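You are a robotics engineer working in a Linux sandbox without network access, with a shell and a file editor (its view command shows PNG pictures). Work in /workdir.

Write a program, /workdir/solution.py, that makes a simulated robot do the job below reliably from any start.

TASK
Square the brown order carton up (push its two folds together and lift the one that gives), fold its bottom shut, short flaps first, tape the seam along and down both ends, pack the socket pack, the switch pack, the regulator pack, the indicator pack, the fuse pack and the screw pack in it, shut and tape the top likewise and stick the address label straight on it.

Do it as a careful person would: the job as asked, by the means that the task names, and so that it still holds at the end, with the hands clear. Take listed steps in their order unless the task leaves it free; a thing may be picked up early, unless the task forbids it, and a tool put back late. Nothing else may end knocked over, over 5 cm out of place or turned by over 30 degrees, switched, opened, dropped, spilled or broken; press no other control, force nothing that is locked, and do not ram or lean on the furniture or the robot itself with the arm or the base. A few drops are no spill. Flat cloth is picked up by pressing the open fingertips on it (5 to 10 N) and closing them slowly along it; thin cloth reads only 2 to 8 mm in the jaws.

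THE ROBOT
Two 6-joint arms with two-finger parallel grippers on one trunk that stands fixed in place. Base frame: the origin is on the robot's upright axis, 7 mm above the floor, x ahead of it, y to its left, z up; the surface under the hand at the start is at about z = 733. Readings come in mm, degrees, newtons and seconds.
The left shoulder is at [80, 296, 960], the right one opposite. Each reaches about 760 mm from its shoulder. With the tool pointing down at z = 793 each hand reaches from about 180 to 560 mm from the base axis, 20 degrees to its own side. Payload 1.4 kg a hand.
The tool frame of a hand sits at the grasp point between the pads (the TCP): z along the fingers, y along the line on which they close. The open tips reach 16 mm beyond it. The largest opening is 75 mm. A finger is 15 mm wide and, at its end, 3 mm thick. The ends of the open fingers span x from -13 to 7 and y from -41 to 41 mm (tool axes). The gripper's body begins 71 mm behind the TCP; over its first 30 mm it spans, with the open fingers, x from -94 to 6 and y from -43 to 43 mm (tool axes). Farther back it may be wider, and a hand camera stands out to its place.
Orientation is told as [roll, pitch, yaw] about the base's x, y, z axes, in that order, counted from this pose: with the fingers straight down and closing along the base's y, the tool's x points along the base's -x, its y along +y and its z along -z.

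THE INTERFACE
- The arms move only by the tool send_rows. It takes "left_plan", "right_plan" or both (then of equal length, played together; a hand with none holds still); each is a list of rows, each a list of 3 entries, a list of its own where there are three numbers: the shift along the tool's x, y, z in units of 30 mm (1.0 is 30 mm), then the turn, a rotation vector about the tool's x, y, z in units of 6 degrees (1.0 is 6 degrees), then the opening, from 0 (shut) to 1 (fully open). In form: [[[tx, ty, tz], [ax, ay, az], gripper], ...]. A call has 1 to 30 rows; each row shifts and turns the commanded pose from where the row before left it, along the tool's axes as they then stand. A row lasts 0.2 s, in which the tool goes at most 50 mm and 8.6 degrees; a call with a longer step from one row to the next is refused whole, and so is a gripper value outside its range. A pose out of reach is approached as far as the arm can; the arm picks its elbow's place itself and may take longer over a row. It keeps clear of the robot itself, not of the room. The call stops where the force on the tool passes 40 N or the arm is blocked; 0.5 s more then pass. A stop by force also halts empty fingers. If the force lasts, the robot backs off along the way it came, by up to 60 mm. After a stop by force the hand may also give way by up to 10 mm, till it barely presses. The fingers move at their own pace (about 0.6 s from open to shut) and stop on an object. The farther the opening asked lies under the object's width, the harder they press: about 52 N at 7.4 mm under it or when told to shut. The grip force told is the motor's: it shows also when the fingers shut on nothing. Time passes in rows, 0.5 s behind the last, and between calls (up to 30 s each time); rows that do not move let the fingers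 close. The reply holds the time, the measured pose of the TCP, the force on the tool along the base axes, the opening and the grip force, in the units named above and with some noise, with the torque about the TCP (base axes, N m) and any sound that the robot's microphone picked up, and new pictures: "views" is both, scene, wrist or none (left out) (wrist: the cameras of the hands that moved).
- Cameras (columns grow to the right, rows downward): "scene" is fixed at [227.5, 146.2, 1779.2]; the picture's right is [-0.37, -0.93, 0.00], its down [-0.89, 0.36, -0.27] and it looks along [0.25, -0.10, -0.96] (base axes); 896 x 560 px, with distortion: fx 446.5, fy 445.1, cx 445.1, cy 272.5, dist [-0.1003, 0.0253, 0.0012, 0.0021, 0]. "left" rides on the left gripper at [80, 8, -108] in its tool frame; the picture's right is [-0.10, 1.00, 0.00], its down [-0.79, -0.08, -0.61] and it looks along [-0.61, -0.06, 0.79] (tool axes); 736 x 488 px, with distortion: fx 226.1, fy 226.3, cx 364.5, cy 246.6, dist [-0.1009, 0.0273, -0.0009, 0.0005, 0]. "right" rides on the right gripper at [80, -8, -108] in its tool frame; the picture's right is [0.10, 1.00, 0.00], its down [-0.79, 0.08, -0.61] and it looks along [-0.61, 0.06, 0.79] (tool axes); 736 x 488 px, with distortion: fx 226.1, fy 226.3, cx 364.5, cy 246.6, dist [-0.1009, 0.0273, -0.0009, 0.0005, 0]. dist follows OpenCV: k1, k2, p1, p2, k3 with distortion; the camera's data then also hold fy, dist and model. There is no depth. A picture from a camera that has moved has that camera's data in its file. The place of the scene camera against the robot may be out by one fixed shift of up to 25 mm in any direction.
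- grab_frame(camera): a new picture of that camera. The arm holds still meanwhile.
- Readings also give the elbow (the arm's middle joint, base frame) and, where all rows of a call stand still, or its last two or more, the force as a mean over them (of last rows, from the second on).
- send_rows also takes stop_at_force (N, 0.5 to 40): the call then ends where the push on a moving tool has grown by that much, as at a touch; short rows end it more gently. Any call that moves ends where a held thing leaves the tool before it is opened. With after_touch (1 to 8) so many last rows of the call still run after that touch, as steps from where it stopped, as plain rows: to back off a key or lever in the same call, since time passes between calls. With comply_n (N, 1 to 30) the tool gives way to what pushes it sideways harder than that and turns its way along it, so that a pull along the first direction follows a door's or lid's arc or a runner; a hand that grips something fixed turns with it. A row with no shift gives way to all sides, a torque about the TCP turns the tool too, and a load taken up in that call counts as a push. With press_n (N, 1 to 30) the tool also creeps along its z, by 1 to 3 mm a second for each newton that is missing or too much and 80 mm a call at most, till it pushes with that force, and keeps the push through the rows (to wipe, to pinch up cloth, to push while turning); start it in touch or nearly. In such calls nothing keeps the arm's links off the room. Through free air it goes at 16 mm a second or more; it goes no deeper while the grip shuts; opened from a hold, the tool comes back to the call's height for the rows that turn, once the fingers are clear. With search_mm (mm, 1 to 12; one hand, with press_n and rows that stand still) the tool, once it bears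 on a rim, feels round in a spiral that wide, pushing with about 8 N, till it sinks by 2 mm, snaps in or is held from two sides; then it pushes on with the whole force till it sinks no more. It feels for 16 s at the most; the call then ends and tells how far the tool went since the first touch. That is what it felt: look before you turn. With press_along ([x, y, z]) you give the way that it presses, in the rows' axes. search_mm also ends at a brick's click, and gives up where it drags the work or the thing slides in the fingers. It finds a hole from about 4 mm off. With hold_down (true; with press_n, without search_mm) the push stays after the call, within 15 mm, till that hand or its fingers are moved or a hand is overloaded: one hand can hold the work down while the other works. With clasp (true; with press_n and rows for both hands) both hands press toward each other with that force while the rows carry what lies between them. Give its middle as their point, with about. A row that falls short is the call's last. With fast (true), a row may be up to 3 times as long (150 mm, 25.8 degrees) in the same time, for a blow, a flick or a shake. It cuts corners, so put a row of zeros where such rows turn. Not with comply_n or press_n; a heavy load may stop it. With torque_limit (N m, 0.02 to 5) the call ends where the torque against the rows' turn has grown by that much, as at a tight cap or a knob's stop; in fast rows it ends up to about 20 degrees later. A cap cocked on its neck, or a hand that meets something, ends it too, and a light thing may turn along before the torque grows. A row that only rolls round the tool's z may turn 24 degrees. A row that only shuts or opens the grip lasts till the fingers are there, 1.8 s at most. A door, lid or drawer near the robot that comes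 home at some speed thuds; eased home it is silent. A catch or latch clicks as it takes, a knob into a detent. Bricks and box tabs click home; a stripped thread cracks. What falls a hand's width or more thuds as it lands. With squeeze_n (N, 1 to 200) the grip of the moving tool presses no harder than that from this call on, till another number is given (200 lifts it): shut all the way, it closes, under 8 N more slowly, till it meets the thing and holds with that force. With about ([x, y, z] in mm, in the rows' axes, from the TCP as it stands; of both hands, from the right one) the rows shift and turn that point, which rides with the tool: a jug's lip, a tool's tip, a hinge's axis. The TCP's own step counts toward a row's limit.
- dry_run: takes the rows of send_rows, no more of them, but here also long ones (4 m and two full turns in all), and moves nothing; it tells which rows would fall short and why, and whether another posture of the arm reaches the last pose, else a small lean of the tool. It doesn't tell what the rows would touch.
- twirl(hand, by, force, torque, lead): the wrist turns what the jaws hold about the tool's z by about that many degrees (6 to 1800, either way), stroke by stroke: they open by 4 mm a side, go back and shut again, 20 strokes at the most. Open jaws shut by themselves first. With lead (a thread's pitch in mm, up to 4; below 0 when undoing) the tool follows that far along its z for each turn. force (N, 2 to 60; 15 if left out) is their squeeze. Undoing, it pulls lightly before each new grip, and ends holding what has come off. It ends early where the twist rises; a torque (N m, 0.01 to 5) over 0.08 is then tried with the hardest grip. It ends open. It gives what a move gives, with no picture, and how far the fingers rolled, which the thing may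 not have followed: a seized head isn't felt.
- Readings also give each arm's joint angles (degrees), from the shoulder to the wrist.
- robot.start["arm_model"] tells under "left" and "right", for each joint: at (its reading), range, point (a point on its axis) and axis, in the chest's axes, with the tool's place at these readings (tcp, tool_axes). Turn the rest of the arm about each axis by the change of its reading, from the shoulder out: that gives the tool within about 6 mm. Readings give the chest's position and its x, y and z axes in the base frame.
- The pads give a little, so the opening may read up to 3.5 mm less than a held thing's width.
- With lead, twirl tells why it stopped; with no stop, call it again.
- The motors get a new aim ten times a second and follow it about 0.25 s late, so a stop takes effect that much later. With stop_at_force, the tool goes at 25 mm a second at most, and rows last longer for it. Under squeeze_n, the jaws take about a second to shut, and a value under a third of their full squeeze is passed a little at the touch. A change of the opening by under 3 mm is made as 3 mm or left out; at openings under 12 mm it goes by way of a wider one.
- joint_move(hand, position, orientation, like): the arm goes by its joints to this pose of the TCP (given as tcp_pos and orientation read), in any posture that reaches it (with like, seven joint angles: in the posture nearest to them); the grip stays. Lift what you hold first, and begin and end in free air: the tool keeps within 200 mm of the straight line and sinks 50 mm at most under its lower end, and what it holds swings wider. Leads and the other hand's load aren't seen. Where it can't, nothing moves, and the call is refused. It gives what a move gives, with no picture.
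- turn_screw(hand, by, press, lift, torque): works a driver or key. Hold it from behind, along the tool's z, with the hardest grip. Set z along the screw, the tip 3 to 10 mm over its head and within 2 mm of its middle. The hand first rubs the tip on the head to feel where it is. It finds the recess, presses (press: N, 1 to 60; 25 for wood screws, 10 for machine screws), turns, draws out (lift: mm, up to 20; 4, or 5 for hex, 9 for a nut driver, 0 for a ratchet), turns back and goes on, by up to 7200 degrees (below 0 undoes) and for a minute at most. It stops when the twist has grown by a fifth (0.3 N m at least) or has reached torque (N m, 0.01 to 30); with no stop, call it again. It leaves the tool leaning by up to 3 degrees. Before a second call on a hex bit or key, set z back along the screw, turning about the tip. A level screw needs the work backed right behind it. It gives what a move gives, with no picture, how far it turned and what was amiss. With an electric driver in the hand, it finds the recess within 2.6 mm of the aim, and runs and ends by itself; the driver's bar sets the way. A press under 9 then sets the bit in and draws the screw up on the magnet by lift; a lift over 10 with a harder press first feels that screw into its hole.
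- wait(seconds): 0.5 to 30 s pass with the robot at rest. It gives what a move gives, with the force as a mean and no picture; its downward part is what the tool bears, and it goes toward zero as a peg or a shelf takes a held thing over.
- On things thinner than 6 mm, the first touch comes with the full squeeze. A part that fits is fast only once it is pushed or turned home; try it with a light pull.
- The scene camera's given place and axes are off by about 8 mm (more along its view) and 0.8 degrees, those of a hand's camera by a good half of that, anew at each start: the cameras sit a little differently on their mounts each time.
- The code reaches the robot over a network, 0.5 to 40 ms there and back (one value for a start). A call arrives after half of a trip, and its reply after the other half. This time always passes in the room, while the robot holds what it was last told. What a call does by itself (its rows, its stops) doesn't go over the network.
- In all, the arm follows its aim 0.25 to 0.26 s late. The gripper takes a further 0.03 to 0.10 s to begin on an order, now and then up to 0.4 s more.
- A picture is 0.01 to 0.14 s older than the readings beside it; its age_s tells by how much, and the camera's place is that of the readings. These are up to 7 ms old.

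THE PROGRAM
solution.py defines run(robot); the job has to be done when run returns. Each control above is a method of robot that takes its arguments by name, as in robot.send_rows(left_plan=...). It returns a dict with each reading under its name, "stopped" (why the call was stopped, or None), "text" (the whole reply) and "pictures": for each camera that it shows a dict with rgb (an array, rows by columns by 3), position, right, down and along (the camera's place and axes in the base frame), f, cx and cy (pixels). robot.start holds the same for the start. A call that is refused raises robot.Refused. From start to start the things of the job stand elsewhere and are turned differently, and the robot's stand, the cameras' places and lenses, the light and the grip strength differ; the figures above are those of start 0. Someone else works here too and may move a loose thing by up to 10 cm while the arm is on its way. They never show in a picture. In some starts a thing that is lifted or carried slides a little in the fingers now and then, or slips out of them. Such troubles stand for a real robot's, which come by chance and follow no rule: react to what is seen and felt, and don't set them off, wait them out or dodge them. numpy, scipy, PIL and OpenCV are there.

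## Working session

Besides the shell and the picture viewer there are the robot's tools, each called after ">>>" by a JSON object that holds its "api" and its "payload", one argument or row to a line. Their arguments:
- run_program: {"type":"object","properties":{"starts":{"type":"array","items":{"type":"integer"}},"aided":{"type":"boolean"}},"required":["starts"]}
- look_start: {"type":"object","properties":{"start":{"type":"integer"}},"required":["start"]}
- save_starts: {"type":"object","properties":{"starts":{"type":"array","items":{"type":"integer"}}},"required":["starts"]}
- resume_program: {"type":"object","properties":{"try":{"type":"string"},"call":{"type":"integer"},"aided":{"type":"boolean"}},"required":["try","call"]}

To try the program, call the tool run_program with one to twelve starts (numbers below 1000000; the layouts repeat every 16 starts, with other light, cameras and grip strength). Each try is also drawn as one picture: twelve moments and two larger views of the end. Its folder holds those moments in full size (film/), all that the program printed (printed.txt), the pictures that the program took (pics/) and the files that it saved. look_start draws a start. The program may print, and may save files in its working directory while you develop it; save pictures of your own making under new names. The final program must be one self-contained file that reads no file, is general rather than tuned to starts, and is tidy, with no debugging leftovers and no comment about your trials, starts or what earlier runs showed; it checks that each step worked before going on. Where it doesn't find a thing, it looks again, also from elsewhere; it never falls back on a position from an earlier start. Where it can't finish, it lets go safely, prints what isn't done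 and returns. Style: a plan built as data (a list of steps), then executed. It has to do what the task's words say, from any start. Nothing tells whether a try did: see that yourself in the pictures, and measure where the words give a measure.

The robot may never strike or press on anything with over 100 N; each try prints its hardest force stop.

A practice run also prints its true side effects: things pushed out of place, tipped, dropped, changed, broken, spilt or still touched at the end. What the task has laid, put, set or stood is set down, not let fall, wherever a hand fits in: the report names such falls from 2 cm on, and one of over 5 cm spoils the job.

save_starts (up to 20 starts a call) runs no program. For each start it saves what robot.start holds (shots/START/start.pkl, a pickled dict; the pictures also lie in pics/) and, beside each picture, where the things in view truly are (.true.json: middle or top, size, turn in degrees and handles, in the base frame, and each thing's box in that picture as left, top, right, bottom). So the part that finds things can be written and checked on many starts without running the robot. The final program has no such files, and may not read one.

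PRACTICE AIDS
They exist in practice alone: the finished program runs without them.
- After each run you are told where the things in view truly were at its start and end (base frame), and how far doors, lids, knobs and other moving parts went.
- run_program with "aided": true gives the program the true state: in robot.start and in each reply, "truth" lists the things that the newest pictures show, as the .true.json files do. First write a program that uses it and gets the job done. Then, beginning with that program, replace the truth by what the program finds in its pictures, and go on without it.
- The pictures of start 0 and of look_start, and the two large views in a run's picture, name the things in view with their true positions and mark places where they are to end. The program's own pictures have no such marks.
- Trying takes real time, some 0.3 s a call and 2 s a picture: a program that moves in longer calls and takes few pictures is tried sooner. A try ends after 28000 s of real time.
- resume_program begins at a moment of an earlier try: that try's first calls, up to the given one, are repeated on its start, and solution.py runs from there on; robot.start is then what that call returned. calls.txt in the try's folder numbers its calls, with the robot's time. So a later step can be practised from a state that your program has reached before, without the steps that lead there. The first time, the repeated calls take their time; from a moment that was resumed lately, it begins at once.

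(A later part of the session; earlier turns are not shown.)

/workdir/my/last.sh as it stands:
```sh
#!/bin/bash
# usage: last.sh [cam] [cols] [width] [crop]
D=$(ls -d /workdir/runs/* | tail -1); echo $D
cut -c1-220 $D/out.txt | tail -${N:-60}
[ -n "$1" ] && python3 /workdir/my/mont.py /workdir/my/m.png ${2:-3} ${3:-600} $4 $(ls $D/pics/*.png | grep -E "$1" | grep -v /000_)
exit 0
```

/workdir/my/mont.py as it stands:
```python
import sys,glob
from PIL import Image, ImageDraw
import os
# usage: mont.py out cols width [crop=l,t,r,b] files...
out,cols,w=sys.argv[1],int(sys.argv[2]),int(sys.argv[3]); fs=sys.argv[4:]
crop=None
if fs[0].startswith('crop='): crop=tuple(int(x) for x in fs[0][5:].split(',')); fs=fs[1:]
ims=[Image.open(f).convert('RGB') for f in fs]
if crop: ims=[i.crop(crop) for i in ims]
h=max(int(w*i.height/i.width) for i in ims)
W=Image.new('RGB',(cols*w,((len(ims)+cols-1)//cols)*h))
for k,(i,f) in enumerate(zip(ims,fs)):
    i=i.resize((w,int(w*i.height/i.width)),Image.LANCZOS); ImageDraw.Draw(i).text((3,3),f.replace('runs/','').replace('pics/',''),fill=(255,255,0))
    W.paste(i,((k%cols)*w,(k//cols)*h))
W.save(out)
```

>>> {"api": "run_program", "payload": {
  "starts": [10],
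  "aided": true
}}

```text
start 10: the program ran to its end; ended at 39 s after 21 calls; force stops 0; side effects: do carton is still touched; picture: runs/008_start10/film.png
truly, at the start (base frame, mm): brown order carton middle [489.0, 69.0, 736.0], turned -88.0 degrees; socket pack middle [602.0, 272.0, 756.0], turned 158.0 degrees; brown order carton inside top [442.0, 67.0, 813.0], turned -88.0 degrees; switch pack middle [410.0, 289.0, 756.0], turned -162.0 degrees; regulator pack middle [705.0, 265.0, 755.0], turned -99.0 degrees; indicator pack middle [496.0, 355.0, 748.0], turned 168.0 degrees; fuse pack middle [696.0, 123.0, 750.0], turned -18.0 degrees; screw pack middle [704.0, 338.0, 749.0], turned 59.0 degrees; address label middle [525.0, -463.0, 810.0], turned -125.0 degrees; brown order carton back bottom flap middle [404.0, -84.0, 745.0], turned to 0.0 degrees (shut 90.0, open 0.0); brown order carton front bottom flap middle [397.0, 65.0, 736.0], turned to 0.0 degrees (shut 90.0, open 0.0); brown order carton right bottom flap middle [409.0, -119.0, 739.0], turned to -0.0 degrees (shut 90.0, open 0.0); brown order carton left bottom flap middle [400.0, 101.0, 743.0], turned to 0.0 degrees (shut 90.0, open 0.0); brown order carton back wall middle [495.0, -81.0, 745.0], turned to 178.0 degrees (shut 90.0, open 0.0); brown order carton left wall middle [487.0, 104.0, 743.0], turned to 2.0 degrees (shut 90.0, open 0.0); brown order carton back top flap middle [586.0, -77.0, 745.0], turned to 0.0 degrees (shut 90.0, open 0.0)
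truly, at the end (base frame, mm): brown order carton middle [495.0, 101.0, 736.0], turned -92.0 degrees; socket pack middle [602.0, 272.0, 756.0], turned 158.0 degrees; brown order carton inside top [448.0, 103.0, 813.0], turned -92.0 degrees; switch pack middle [410.0, 289.0, 756.0], turned -162.0 degrees; regulator pack middle [705.0, 265.0, 755.0], turned -99.0 degrees; indicator pack middle [496.0, 355.0, 748.0], turned 168.0 degrees; fuse pack middle [696.0, 123.0, 750.0], turned -18.0 degrees; screw pack middle [704.0, 338.0, 749.0], turned 59.0 degrees; address label middle [525.0, -463.0, 810.0], turned -125.0 degrees; brown order carton left wall middle [497.0, 142.0, 767.0], turned to 21.3 degrees (shut 90.0, open 0.0); brown order carton left top flap middle [584.0, 139.0, 767.0], turned to -0.0 degrees (shut 90.0, open 0.0); brown order carton left bottom flap middle [409.0, 145.0, 767.0], turned to -0.0 degrees (shut 90.0, open 0.0); brown order carton front top flap middle [586.0, 98.0, 737.0], turned to 0.4 degrees (shut 90.0, open 0.0); brown order carton front bottom flap middle [404.0, 104.0, 737.0], turned to 1.0 degrees (shut 90.0, open 0.0); brown order carton back wall middle [490.0, -38.0, 795.0], turned to 158.7 degrees (shut 90.0, open 0.0); brown order carton back bottom flap middle [399.0, -35.0, 795.0], turned to 0.0 degrees (shut 90.0, open 0.0)
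truly, parts that move: brown order carton back bottom flap turns from 90 (shut) to 0 (open) degrees: 0 at the start, 0 to 0 on the way, 0 at the end; brown order carton front bottom flap turns from 90 (shut) to 0 (open) degrees: 0 at the start, 0 to 1 on the way, 1 at the end; brown order carton right bottom flap turns from 90 (shut) to 0 (open) degrees: -0 at the start, -0.1 to -0 on the way, -0.1 at the end; brown order carton left bottom flap turns from 90 (shut) to 0 (open) degrees: 0 at the start, 0 to 0 on the way, -0 at the end; brown order carton back wall turns from 90 (shut) to 0 (open) degrees: 178 at the start, 158.7 to 178 on the way, 158.7 at the end; brown order carton left wall turns from 90 (shut) to 0 (open) degrees: 2 at the start, 2 to 21.3 on the way, 21.3 at the end; brown order carton back top flap turns from 90 (shut) to 0 (open) degrees: 0 at the start, 0 to 0 on the way, 0 at the end; brown order carton left top flap turns from 90 (shut) to 0 (open) degrees: 0 at the start, 0 to 0 on the way, -0 at the end
```

```bash
/workdir/my/last.sh scene 3 560 crop=280,60,700,440
```

```text
/workdir/runs/008_start10
4 down l [484.2 202.5 751.4] err [ 2.2 -0.2 11.5] [ 0.3 -0.4 -0.1] F [-3.3  1.6  5.4] dq [-0.1  1.5  0.3 -1.4 -0.3  0. ] g 0.0 42.4
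4 down r [ 493.4 -214.5  754. ] err [ 4.6 -2.4  9. ] [-0.1 -0.6  0.4] F [-1.7  0.   1.6] dq [ 0.3  0.6  1.1 -1.  -0.2  0.5] g 53.0 0.0
5 push l [489.2 192.  751.6] err [ 6.6  6.2 11.8] [-0.3 -1.2  0.3] F [0.5 2.8 3.3] dq [ 0.8  1.3  0.6 -1.2  0.3  0.6] g 0.0 42.1
5 push r [ 490.4 -194.2  751.4] err [ 2.3 -5.   4.4] [-0.1 -0.4  0.3] F [-1.4 -0.7  0.4] dq [ 0.6  0.4  0.2 -0.3 -0.1  0.7] g 53.0 0.1
   A {'bw': 178, 'lw': 2, 'bbf': 0, 'lbf': 0, 'rbf': 0, 'ltf': 0} [([490.0, 72.0, 736.0], -88.0, 0)]
7 15 l [489.1 192.1 751.6] err [ 6.5  6.3 11.8] [-0.3 -1.1  0.3] F [1.  1.8 4. ] dq [ 0.8  1.2  0.6 -1.2  0.3  0.6] g 0.0 42.5
7 15 r [ 486.  -193.2  771.1] err [-0.6 -9.1 -8.7] [-1.5  1.2 -0.9] F [ 2.4 -1.2 -1.5] dq [ 0.6 -1.4  0.8 -0.9 -1.2 -0.2] g 53.0 0.1
   A {'bw': 178, 'lw': 2, 'bbf': 0, 'lbf': 0, 'rbf': 0, 'ltf': 0, 'ftf': 0} [([489.0, 72.0, 742.0], -89.0, 3)]
8 30 l [489.2 192.1 751.5] err [ 6.6  6.3 11.7] [-0.3 -1.2  0.3] F [1.  2.8 3.6] dq [ 0.8  1.2  0.6 -1.2  0.3  0.6] g 0.0 41.7
8 30 r [ 483.9 -189.5  804.7] err [ -1.  -20.3 -11.1] [-3.3  1.5 -0.5] F [ 3.2 -3.  -0.8] dq [ 1.3 -1.4  0.6 -1.1 -2.6  1.1] g 53.0 0.1
   A {'bw': 178, 'lw': 2, 'bbf': 0, 'lbf': 0, 'rbf': 0, 'ltf': 0, 'ftf': 0} [([489.0, 73.0, 751.0], -89.0, 8)]
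9 45 l [489.2 192.1 751.5] err [ 6.6  6.3 11.7] [-0.2 -1.2  0.3] F [0.4 2.6 4.4] dq [ 0.8  1.2  0.6 -1.2  0.3  0.6] g 0.0 42.4
9 45 r [ 479.5 -183.5  833. ] err [ -3.5 -38.1 -13.6] [-7.1  2.5 -1.6] F [ 1.7 -7.1 -0.6] dq [ 2.2 -1.3  0.5 -3.1 -5.5  1.6] g 53.0 0.1
   A {'bw': 178, 'lw': 2, 'bbf': 0, 'lbf': 0, 'rbf': 0, 'ltf': 0, 'ftf': 0} [([488.0, 75.0, 759.0], -89.0, 12)]
11 60 l [489.3 192.3 751.5] err [ 6.7  6.5 11.7] [-0.2 -1.2  0.3] F [-0.1  5.   3.9] dq [ 0.9  1.2  0.6 -1.2  0.3  0.6] g 0.0 41.9
11 60 r [ 475.  -177.3  854.1] err [ -5.7 -62.9 -16. ] [-12.2   3.1  -3.2] F [  2.7 -10.6   1.9] dq [ 3.3 -0.8 -0.1 -5.1 -9.5  2.5] g 53.0 0.3
   A {'bw': 178, 'lw': 2, 'bbf': 0, 'lbf': 0, 'rbf': 0, 'ltf': 0, 'ftf': 0} [([488.0, 77.0, 765.0], -90.0, 15)]
12 75 l [491.  198.8 751.5] err [ 8.4 13.  11.7] [ 0.1 -1.1  1.3] F [-0.1  7.4  7.6] dq [ 1.6  1.3  0.6 -1.2 -0.1  0.4] g 0.0 42.0
12 75 r [ 466.9 -165.   865.9] err [-11.5 -86.7 -18.9] [-17.6   5.   -4.3] F [ -0.8 -14.1   2.5] dq [  4.2  -0.5  -0.2  -9.1 -12.6   3.5] g 53.0 0.4
   A {'bw': 178, 'lw': 2, 'bbf': 0, 'lbf': 0, 'rbf': 0, 'ltf': 0, 'ftf': 0} [([488.0, 85.0, 768.0], -91.0, 17)]
14 90 l [497.  213.7 751.2] err [14.4 28.  11.3] [ 2.1 -2.1  2.9] F [-1.  10.4  8.9] dq [ 2.9  1.8  0.7 -0.9 -2.   0.7] g 0.0 41.8
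14 90 r [ 462.7 -145.6  872.3] err [ -13.3 -106.1  -17. ] [-21.6   5.3  -5.7] F [ -3.1 -18.    5.5] dq [  4.8   0.5  -0.8 -12.3 -14.5   3.9] g 53.0 0.9
   A {'bw': 178, 'lw': 2, 'bbf': 0, 'lbf': 0, 'rbf': 0, 'ltf': 0, 'ftf': 0} [([491.0, 101.0, 770.0], -93.0, 18)]
  !true reach right [474.9 -22.2 887.6] [ 33.7  31.9  93.7  30.2 104.1 118.7] -0.6532536623197842
  !true reach right [474.4 -13.5 886.7] [ 34.9  32.5  93.4  29.3 105.1 119.5] -1.5451488863728713
15 100 l [500.8 221.4 751.1] err [18.2 35.7 11.2] [ 3.6 -2.9  3.5] F [-1.2 12.6  9.4] dq [ 3.5  2.1  0.8 -0.7 -3.3  0.9] g 0.0 41.5
15 100 r [ 455.7 -135.3  871.8] err [ -18.7 -121.8  -15. ] [-24.8   6.7  -6.2] F [ -3.1 -20.4   6.8] dq [  5.4   1.5  -1.4 -15.8 -15.5   4.4] g 53.2 1.3
   A {'bw': 177, 'lw': 3, 'bbf': 0, 'lbf': 0, 'rbf': 0, 'ltf': 0, 'ftf': 0} [([493.0, 109.0, 769.0], -94.0, 17)]
  !true reach right [474.7 -23.1 888. ] [ 33.8  31.3  95.1  28.6 104.6 118.5] -0.5116088374166452
17 off l [500.8 221.2 751.3] err [18.2 35.4 11.5] [ 3.6 -2.8  3.6] F [-2.  10.3 10.8] dq [ 3.4  2.1  0.8 -0.7 -3.3  0.9] g 0.0 42.4
17 off r [ 480.9 -166.2  904.6] err [ 1.2  1.3 -2.4] [-0.5  0.6 -0.5] F [ 1.4 -0.1 -0.1] dq [-0.2 -0.8  0.8 -0.8 -0.7 -0.4] g 53.0 0.0
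   A {'bw': 159, 'lw': 21, 'lbf': 0, 'rbf': 0, 'fbf': 1, 'ltf': 0, 'ftf': 0} [([495.0, 101.0, 736.0], -92.0, 0)]
   A {'bw': 159, 'lw': 21, 'lbf': 0, 'rbf': 0, 'fbf': 1, 'ltf': 0, 'ftf': 0} [([495.0, 101.0, 736.0], -92.0, 0)]
   A {'bw': 159, 'lw': 21, 'lbf': 0, 'rbf': 0, 'fbf': 1, 'ltf': 0, 'ftf': 0} [([495.0, 101.0, 736.0], -92.0, 0)]
   A {'bw': 159, 'lw': 21, 'lbf': 0, 'rbf': 0, 'fbf': 1, 'ltf': 0, 'ftf': 0} [([495.0, 101.0, 736.0], -92.0, 0)]
```

View /workdir/my/m.png

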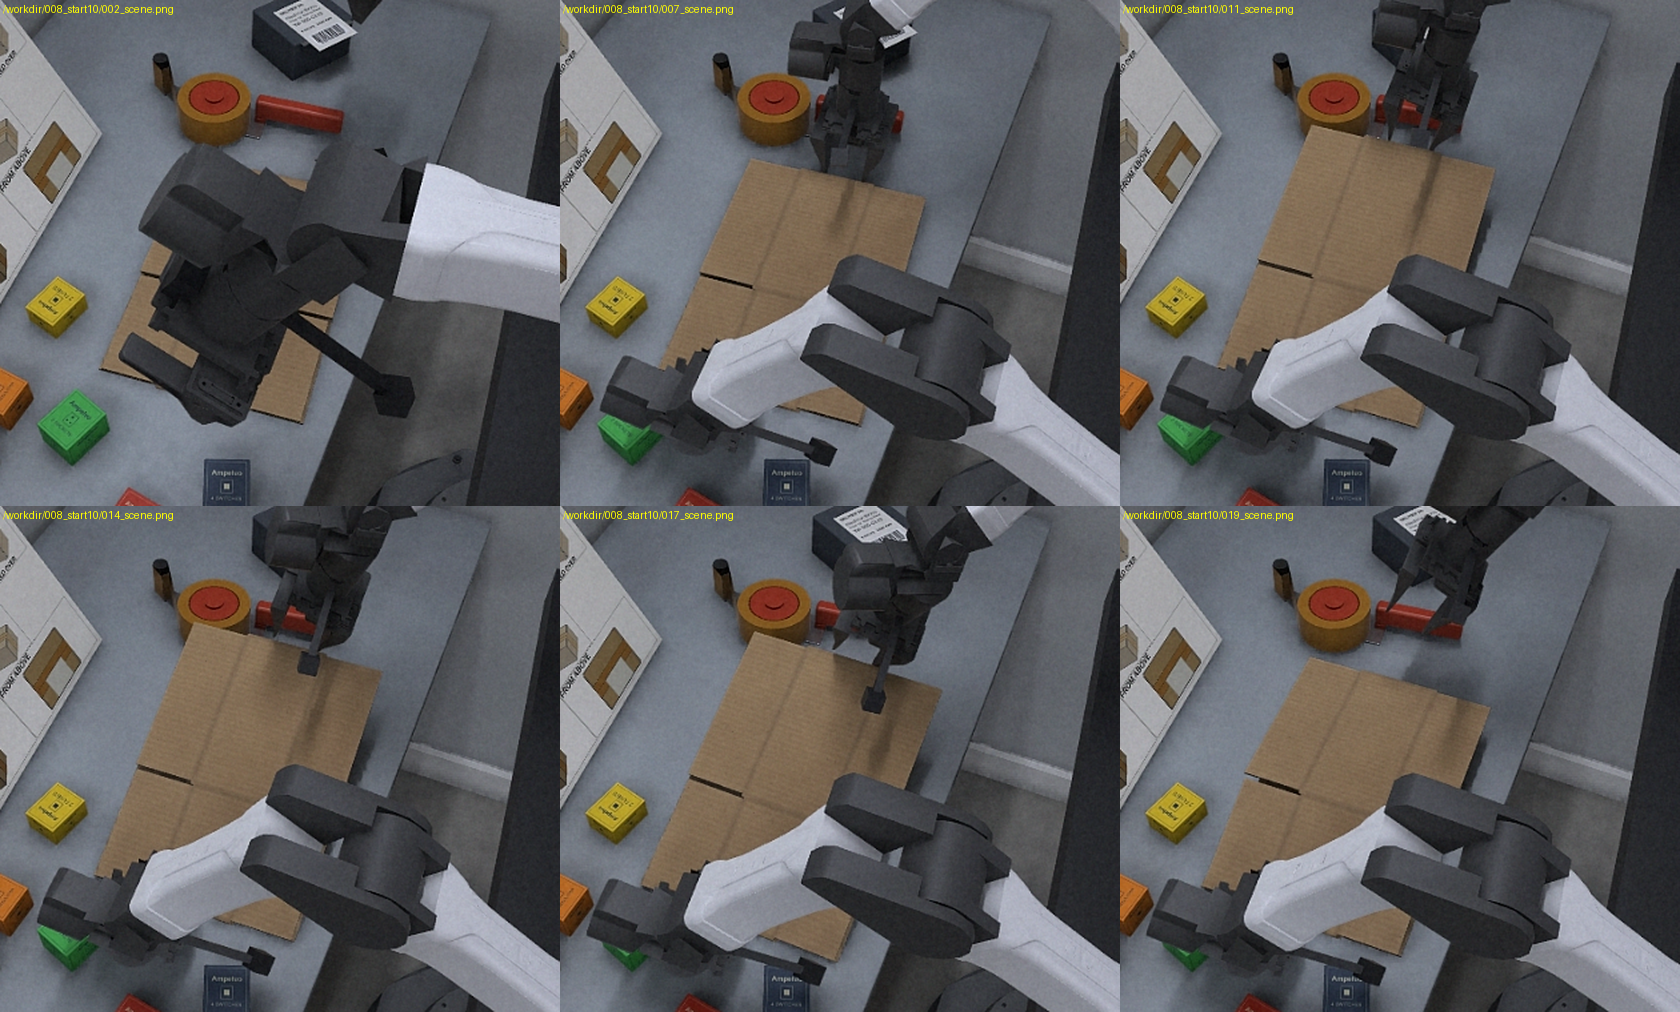

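```bash
cd /workdir; ls; ls my runs; cat my/kin.py; cat my/bot0.py
```

```text
my
pics
runs
shots
solution.py
start0
my:
all16.png
an1.py
an2.py
an3.py
an4.py
an5.py
an6.py
an6b.py
an7.py
an8.py
board.png
bot0.py
bot1.py
cal0.py
cam.py
e1.py
e2.py
e3.py
e4.py
kin.py
last.sh
m.png
m10.pkl
m2.pkl
m2.png
m5.pkl
mk.py
mont.py
o10.txt
o2.txt
o5.txt
ortho16.png

runs:
002_start4
003_start4
004_start10
004_start2
004_start5
005_start10
006_start10
007_start10
008_start10
import math
import numpy as np
from scipy.spatial.transform import Rotation

SIDE = {"left": 1.0, "right": -1.0}
Q_MIN = np.array([-148.0, -88.0, 2.0, -88.0, 2.0, -118.0])
Q_MAX = np.array([173.0, 118.0, 175.0, 88.0, 178.0, 118.0])
UPPER, FORE, FORE_BEND, WRIST, HAND, CRANK = 264.0, 252.24, math.radians(13.76), 74.0, 166.3, 44.0
DOWN = np.diag([-1.0, 1.0, -1.0])
EX, EY, EZ = np.eye(3)


def vec(*a):
    return np.array(a, float)


def unit(v):
    v = np.asarray(v, float)
    return v / max(np.linalg.norm(v), 1e-9)


def rot(axis, deg):
    return Rotation.from_rotvec(unit(axis) * math.radians(deg)).as_matrix()


def rotvec(R):
    return np.degrees(Rotation.from_matrix(R).as_rotvec())


def from_rotvec(v):
    return Rotation.from_rotvec(np.radians(v)).as_matrix()


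def from_rpy(rpy):
    return Rotation.from_euler("xyz", rpy, degrees=True).as_matrix() @ DOWN


def to_rpy(R):
    return Rotation.from_matrix(R @ DOWN).as_euler("xyz", degrees=True)


def tool(z, x):
    z = unit(z)
    y = unit(np.cross(z, x))
    return np.column_stack([np.cross(y, z), y, z])


def fk(hand, q, full=False):
    s = SIDE[hand]
    q1, q2, q3, q4, q5, q6 = np.radians(q)
    a = -s * q1
    r, n = vec(math.cos(a), math.sin(a), 0), vec(-math.sin(a), math.cos(a), 0)
    way = lambda t: r * math.sin(t) + EZ * math.cos(t)
    sh = vec(60, 300 * s, 960) + 20 * r
    el = sh + UPPER * way(q2)
    j4 = el + FORE * way(q2 + q3 - FORE_BEND)
    d = way(q2 + q3 + q4)
    w = j4 + WRIST * d
    b = q5 - math.pi / 2
    z = d * math.cos(b) + n * math.sin(b) * s
    x0 = np.cross(n, d)
    y0 = np.cross(z, x0)
    c = -s * q6
    x = x0 * math.cos(c) + y0 * math.sin(c)
    R = np.column_stack([x, np.cross(z, x), z])
    p = w + HAND * z + CRANK * x
    return (p, R, [sh, el, j4, w]) if full else (p, R)


def ik(hand, p, R):
    s = SIDE[hand]
    x, z = R[:, 0], R[:, 2]
    w = p - HAND * z - CRANK * x - vec(60, 300 * s, 960)
    a = math.atan2(w[1], w[0])
    r, n = vec(math.cos(a), math.sin(a), 0), vec(-math.sin(a), math.cos(a), 0)
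    t = math.atan2(z @ r, z[2]) % (2 * math.pi)
    d = r * math.sin(t) + EZ * math.cos(t)
    q5 = math.pi / 2 + s * math.asin(max(-1, min(1, z @ n)))
    x0 = np.cross(n, d)
    q6 = -s * math.atan2(x @ np.cross(z, x0), x @ x0)
    u, v = w @ r - 20 - WRIST * math.sin(t), w[2] - WRIST * math.cos(t)
    L = math.hypot(u, v)
    c = (L * L - UPPER ** 2 - FORE ** 2) / (2 * UPPER * FORE)
    e = math.acos(max(-1, min(1, c)))
    q2 = math.atan2(u, v) - math.atan2(FORE * math.sin(e), UPPER + FORE * math.cos(e))
    q3 = e + FORE_BEND
    q = np.degrees([-s * a, q2, q3, t - q2 - q3, q5, q6])
    margin = min((q - Q_MIN).min(), (Q_MAX - q).min(), UPPER + FORE - L)
    return q, margin


def gravity(hand, q):
    p, R, (sh, el, j4, w) = fk(hand, q, True)
    s = SIDE[hand]
    a = math.radians(-s * q[0])
    n = vec(-math.sin(a), math.cos(a), 0)
    axes = [(sh, EZ), (sh, n), (el, n), (j4, n), (w, s * np.cross(unit(w - j4), n)), (w, -s * R[:, 2])]
    masses = [(1, 1.47, (sh + el) / 2), (2, .98, (el + j4) / 2), (3, .47, (j4 + w) / 2), (4, .4, w + R[:, 2] * 25), (5, .7, w + R[:, 2] * 75)]
    return np.array([sum(np.cross(x - o, -EZ * m * 9.81e-3) @ a for k, m, x in masses if k >= j) for j, (o, a) in enumerate(axes)])
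np.set_printoptions(precision=1,suppress=True,linewidth=200)
import pickle, time, cv2
HANDS=("left","right")
def lerp_pose(a,b,t):
    return a[0]+(b[0]-a[0])*t, from_rotvec(rotvec(b[1]@a[1].T)*t)@a[1]
class Bot:
    def __init__(s,robot):
        s.robot=robot; s.r=robot.start; s.log=[]; s.n=0
        if 'left_tcp_pos' not in s.r: s.r=robot.wait(seconds=0.5); s.n+=1
        s.cmd={h:s.pose(h) for h in HANDS}
        s.grip={h:(1.0 if s.r[h+'_grip_width']>70 else 0.0 if s.r[h+'_finger_force']>3 else s.r[h+'_grip_width']/75) for h in HANDS}
        s.T={}
    def pose(s,h): return np.array(s.r[h+'_tcp_pos'],float),from_rpy(s.r[h+'_orientation'])
    def q(s,h): return np.delete(s.r[h+'_joint angles'],2)
    def force(s,h): return np.array(s.r[h+'_contact_force'])
    def rec(s,r,tag=''):
        s.n+=1
        s.log.append(dict(n=s.n,tag=tag,r={k:v for k,v in r.items() if k!='text'},last={k:v for k,v in s.r.items() if k not in('pictures','text','truth')},cmd=dict(s.cmd),grip=dict(s.grip)))
        for t in r.get('truth') or []: s.T[t['name']]=t
    def play(s,paths,**kw):
        n=max(len(p) for p in paths.values())
        for i0 in range(0,n,30):
            plans={}
            for h,path in paths.items():
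                rows=[]
                for i in range(i0,min(n,i0+30)):
                    w=path[min(i,len(path)-1)]
                    p,R=s.cmd[h]
                    if len(w)>2: s.grip[h]=w[2]
                    rows.append([(R.T@(w[0]-p)/30).tolist(),(rotvec(R.T@w[1])/6).tolist(),float(s.grip[h])])
                    s.cmd[h]=(w[0],w[1])
                    if ik(h,w[0],w[1])[1]<0: print('  !reach',h,w[0],ik(h,w[0],w[1]))
                plans[h+'_plan']=rows
            s.r=s.robot.send_rows(**plans,**kw); s.rec(s.r)
            extra=[l for l in s.r['text'].split('\n') if not l.startswith(('time','left_','right_','chest','truth','pictures')) and 'joints allow' not in l and len(l)<400]
            if extra: print('  >>',s.n,extra)
            if s.r['stopped']:
                print('  STOPPED',s.r['stopped'])
                for h in paths: s.cmd[h]=s.pose(h)
                return False
        return True
    def line(s,a,b,v=40,w=7,n=None):
        n=n or max(1,int(np.ceil(max(np.linalg.norm(b[0]-a[0])/v,np.linalg.norm(rotvec(b[1]@a[1].T))/w))))
        return [lerp_pose(a,b,(i+1)/n) for i in range(n)]
    def jline(s,h,a,b,v=40,w=7):
        qa,qb=ik(h,*a)[0],ik(h,*b)[0]
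        n=1
        while True:
            P=[fk(h,qa+(qb-qa)*i/n) for i in range(n+1)]
            if all(np.linalg.norm(x[0]-y[0])<=v and np.linalg.norm(rotvec(x[1]@y[1].T))<=w for x,y in zip(P,P[1:])): return P[1:]
            n+=1+n//8
    def go(s,v=40,w=7,joint=False,kw={},**t):
        P={}
        for h,b in t.items():
            b=(np.array(b[0],float),)+tuple(b[1:])
            if len(b)>2: s.grip[h]=b[2]
            P[h]=s.jline(h,s.cmd[h],b[:2],v,w) if joint else s.line(s.cmd[h],b[:2],v,w)
        if not joint:
            n=max(len(p) for p in P.values()); P={h:s.line(s.cmd[h],P[h][-1],n=n) for h in P}
        return s.play(P,**kw)
    def jaws(s,n=4,kw={},**g):
        return s.play({h:[s.cmd[h]+(x,)]*n for h,x in g.items()},**kw)
    def pic(s,c,tag=''):
        r=s.robot.grab_frame(camera=c); s.rec(r,tag); return r['pictures'][c]
    def show(s,tag,hs=HANDS):
        for h in ([hs] if isinstance(hs,str) else hs):
            p,R=s.pose(h); c=s.cmd[h]
            print(s.n,tag,h[0],p,'err',p-c[0],rotvec(R@c[1].T),'F',s.force(h),'q',s.q(h),'g',s.r[h+'_grip_width'],s.r[h+'_finger_force'])
    def save(s):
        pickle.dump(s.log,open('log.pkl','wb'))
HANDPTS=np.array([[0,41,16],[0,-41,16],[-94,50,-71],[-94,-50,-71],[6,90,-80],[6,-90,-80],[100,20,-108],[100,-20,-108],[-44,0,-166],[-130,0,-166]],float)
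def run(robot):
    b=Bot(robot)
    try: main(b)
    finally: b.save()
```

```bash
cd /workdir; cat my/bot1.py; cat my/mk.py; cat my/last.sh; cat my/e4.py; cat my/cal0.py
```

```text
import builtins
_out=open('out.txt','w')
def print(*a): builtins.print(*a,file=_out,flush=True)
class TBot(Bot):
    def setcal(s,st): s.cal={h:{k:np.array(v) for k,v in CAL[st,h].items()} for h in HANDS}
    def dq(s,h,q): c=s.cal[h]; return c['off']+c['sag']*gravity(h,q)
    def tw(s,h,pose,qc=None):
        q=ik(h,*pose[:2])[0]; c=s.cal[h]; d=s.dq(h,q)
        if qc is not None: d=d+c['dir']*np.tanh((qc-q)/.3)-vec(0,0,0,.1,.1,.1)*(qc-q)*(abs(qc-q)>1)
        p,R=fk(h,q+d); O=vec(60,300*SIDE[h],900); B=from_rotvec(c['base'][3:])
        return O+c['base'][:3]+B@(p-O),B@R
    def fw(s,h,pose):
        c=s.cal[h]; O=vec(60,300*SIDE[h],900); B=from_rotvec(c['base'][3:])
        q,m=ik(h,O+B.T@(np.array(pose[0],float)-O-c['base'][:3]),B.T@pose[1])
        if m<0: print('  !true reach',h,pose[0],q,m)
        q=q-s.dq(h,q-c['off'])
        return fk(h,q)+tuple(pose[2:])
    def at(s,h): return s.tw(h,s.pose(h),ik(h,*s.cmd[h])[0])
    def aim(s,h): return s.tw(h,s.cmd[h])
    def to(s,v=40,w=7,joint=False,kw={},**t):
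        if joint: return s.go(v,w,True,kw,**{h:s.fw(h,x) for h,x in t.items()})
        return s.via(v,w,kw,**{h:[x] for h,x in t.items()})
    def via(s,v=40,w=7,kw={},**t):
        P={h:[] for h in t}; last={h:s.aim(h) for h in t}; g={h:s.grip[h] for h in t}
        for i in range(max(len(x) for x in t.values())):
            nx={h:x[min(i,len(x)-1)] for h,x in t.items()}
            nx={h:(np.array(x[0],float),)+tuple(x[1:]) for h,x in nx.items()}
            n=max(len(s.line(last[h],nx[h],v,w)) for h in t)
            for h in t:
                if len(nx[h])>2: g[h]=nx[h][2]
                P[h]+=[s.fw(h,x)+(g[h],) for x in s.line(last[h],nx[h],n=n)]; last[h]=nx[h]
        return s.play(P,**kw)
    def show(s,tag,hs=HANDS):
        for h in ([hs] if isinstance(hs,str) else hs):
            p,R=s.at(h); c=s.aim(h); q=s.q(h)
            print(s.n,tag,h[0],p,'err',p-c[0],rotvec(R@c[1].T),'F',s.force(h),'dq',ik(h,*s.cmd[h])[0]-q,'g',s.r[h+'_grip_width'],s.r[h+'_finger_force'])
    def pic(s,c,tag=''):
        p=Bot.pic(s,c,tag); s.log[-1]['true']={h:s.at(h) for h in HANDS}
        if c!='scene':
            t0,R0=s.pose(c); t1,R1=s.at(c); m=s.cal[c]['mount']; R=R1@from_rotvec(m[3:])@R0.T
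            p['position']=t1+R1@(R0.T@(p['position']-t0)+m[:3])
            for k in('right','down','along'): p[k]=R@p[k]
        return p
    def truth(s,*keys):
        for t in s.r.get('truth',[]):
            if any(k in t['name'] for k in keys): print('   T',t['name'].replace('brown order carton','c'),*[f'{k} {t[k]}' for k in('centre','yaw','tilt','foot_top_z','now','handles') if k in t and (k!='handles' or 'gun' in t['name'])])
    def angles(s):
        print('   A',{''.join(w[0] for w in t['name'].split()[3:]):round(t['now']) for t in sorted(s.r.get('truth',[]),key=lambda t:t['name'][::-1]) if 'now' in t},[(t['centre'],t['yaw'],t['tilt']) for t in s.r.get('truth',[]) if t['name']=='brown order carton'])
STATE=None
def run(robot):
    b=TBot(robot)
    if STATE:
        import base64
        st=pickle.loads(base64.b64decode(STATE)); b.cmd=st['cmd']; b.grip=st['grip']; b.n+=st['n']
    try: main(b)
    finally: b.save()
from scipy.optimize import least_squares
def solve(h,cost,q0=(10,20,90,40,90,0),m=9):
    q0=np.clip(q0,Q_MIN+m+1,Q_MAX-m-1); lo=Q_MIN+m; lo[2]=35
    s=least_squares(lambda q:np.r_[cost(*fk(h,q)),(q-q0)*.01],np.maximum(q0,lo+1),bounds=(lo,Q_MAX-m))
    return fk(h,s.x),s.cost
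def view(h,cam,target,q0=None):
    cam=np.array(cam,float); target=np.array(target,float)
    def c(p,R):
        C=p+R@vec(80,8*SIDE[h],-108)
        return np.r_[(C-cam)*.3,(unit(target-C)-R@unit([-.15,0,1]))*150,np.minimum((p+HANDPTS@R.T)[:,2]-830,0)]
    return min((solve(h,c,(10,20,90,40,90,a)) for a in(-80,0,80)),key=lambda x:x[1])[0]
import sys,pickle,base64,glob
s=''.join(open('/workdir/my/'+f).read()+'\n' for f in ['kin.py','cal0.py','bot0.py','bot1.py',sys.argv[1]])
if len(sys.argv)>2:
    L=pickle.load(open(glob.glob(f'/workdir/runs/{sys.argv[2]}*/log.pkl')[0],'rb')); e=[e for e in L if e['n']==int(sys.argv[3])][0]
    s+='STATE=%r\n'%base64.b64encode(pickle.dumps({k:e[k] for k in('cmd','grip','n')}))
open('/workdir/solution.py','w').write(s)
#!/bin/bash
# usage: last.sh [cam] [cols] [width] [crop]
D=$(ls -d /workdir/runs/* | tail -1); echo $D
cut -c1-220 $D/out.txt | tail -${N:-60}
[ -n "$1" ] && python3 /workdir/my/mont.py /workdir/my/m.png ${2:-3} ${3:-600} $4 $(ls $D/pics/*.png | grep -E "$1" | grep -v /000_)
exit 0
def main(b):
    b.setcal(10)
    b.go(joint=True,left=fk('left',[0,0,90,60,90,0]),right=fk('right',[0,10,90,60,90,0]))
    b.pic('scene')
    O=vec(489,69,734); C=rot(EZ,-88); X,Y,Z=C.T
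    W=lambda *a:O+C@vec(*a)
    tip=lambda p,R,t:(p-R@np.array(t,float),R)
    RL=tool(C@vec(.6,.15,-.8),-Y); RR=tool(C@vec(0,0,-1),-X)
    b.to(joint=True,left=tip(W(-125,0,100),RL,(0,0,15))+(0,),right=tip(W(275,-10,80),RR,(6,0,15))+(.7,))
    b.to(v=20,left=tip(W(-125,0,-6),RL,(0,0,15)),right=tip(W(275,-10,-4),RR,(6,0,15))); b.show('down')
    b.to(v=5,left=tip(W(-108,0,-6),RL,(0,0,15)),right=tip(W(252,-10,-2),RR,(6,0,15))); b.show('push'); b.pic('scene'); b.angles()
    for a in (15,30,45,60,75,90,100):
        c,s=math.cos(math.radians(a)),math.sin(math.radians(a))
        b.to(v=10,right=tip(W(110+150*c-8,-10,150*s-8),rot(X,a*.3)@RR,(6,0,15))); b.show(a); 
        if a in(45,75,100): b.pic('scene')
        b.angles()
    b.to(v=10,right=tip(W(230,-10,160),rot(X,30)@RR,(6,0,15))); b.show('off'); b.angles(); b.pic('scene')
    for i in range(3): b.jaws(n=25,right=.7); b.angles()
CAL={(10, 'left'): {'off': [-0.292, -0.258, 0.345, 0.144, -0.932, -0.797], 'mount': [2.765, 1.116, -0.505, 0.099, 0.104, 0.047], 'base': [5.149, -0.089, 2.777, 0.042, -0.526, 0.0], 'sag': [0.0, 0.054, 0.067, 0.54, 1.017, 0.0], 'dir': [-0.063, -0.061, -0.025, -0.008, -0.001, -0.096]}, (10, 'right'): {'off': [0.416, 0.54, 1.096, -4.568, 0.488, 3.252], 'mount': [-1.857, 8.084, 2.096, -0.219, -0.156, 0.047], 'base': [-14.506, -4.263, 3.174, -0.044, -1.175, 0.0], 'sag': [0.0, 0.044, -0.123, 0.677, 1.119, 0.0], 'dir': [-0.104, -0.028, -0.063, -0.023, -0.012, -0.157]}, (2, 'left'): {'off': [0.172, 1.598, 0.114, 1.488, 0.119, -1.279], 'mount': [2.178, 3.085, 3.339, 0.194, 0.074, 0.043], 'base': [7.597, -0.249, 5.757, 0.066, -0.875, -0.0], 'sag': [0.0, -0.032, -0.022, 0.941, 0.803, 0.0], 'dir': [-0.187, -0.03, 0.007, 0.016, -0.099, -0.163]}, (2, 'right'): {'off': [0.159, 0.551, 0.152, -2.469, 0.106, -1.476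], 'mount': [0.046, -0.587, -2.15, -0.132, -0.15, -0.056], 'base': [-7.044, -0.814, 2.169, -0.049, -0.614, 0.0], 'sag': [0.0, 0.025, 0.021, 0.432, 0.623, 0.0], 'dir': [-0.174, -0.039, -0.011, 0.042, -0.042, -0.085]}, (5, 'left'): {'off': [0.757, 0.95, -1.044, 2.28, 2.251, -1.2], 'mount': [-3.35, 1.04, 12.687, 0.07, -0.188, 0.044], 'base': [8.724, -2.127, 0.336, -0.154, -0.955, -0.0], 'sag': [0.0, 0.028, 0.13, 0.54, 0.972, 0.0], 'dir': [-0.15, -0.043, 0.011, -0.034, -0.061, -0.008]}, (5, 'right'): {'off': [-0.264, -2.298, 3.163, -8.05, -1.062, 0.708], 'mount': [5.197, 3.052, -3.847, 0.224, -0.218, -0.001], 'base': [-21.862, -4.699, 12.796, -0.529, 0.271, -0.0], 'sag': [0.0, 0.122, -0.12, 0.413, 2.098, 0.0], 'dir': [-0.135, -0.054, -0.055, -0.107, 0.044, 0.016]}}
```

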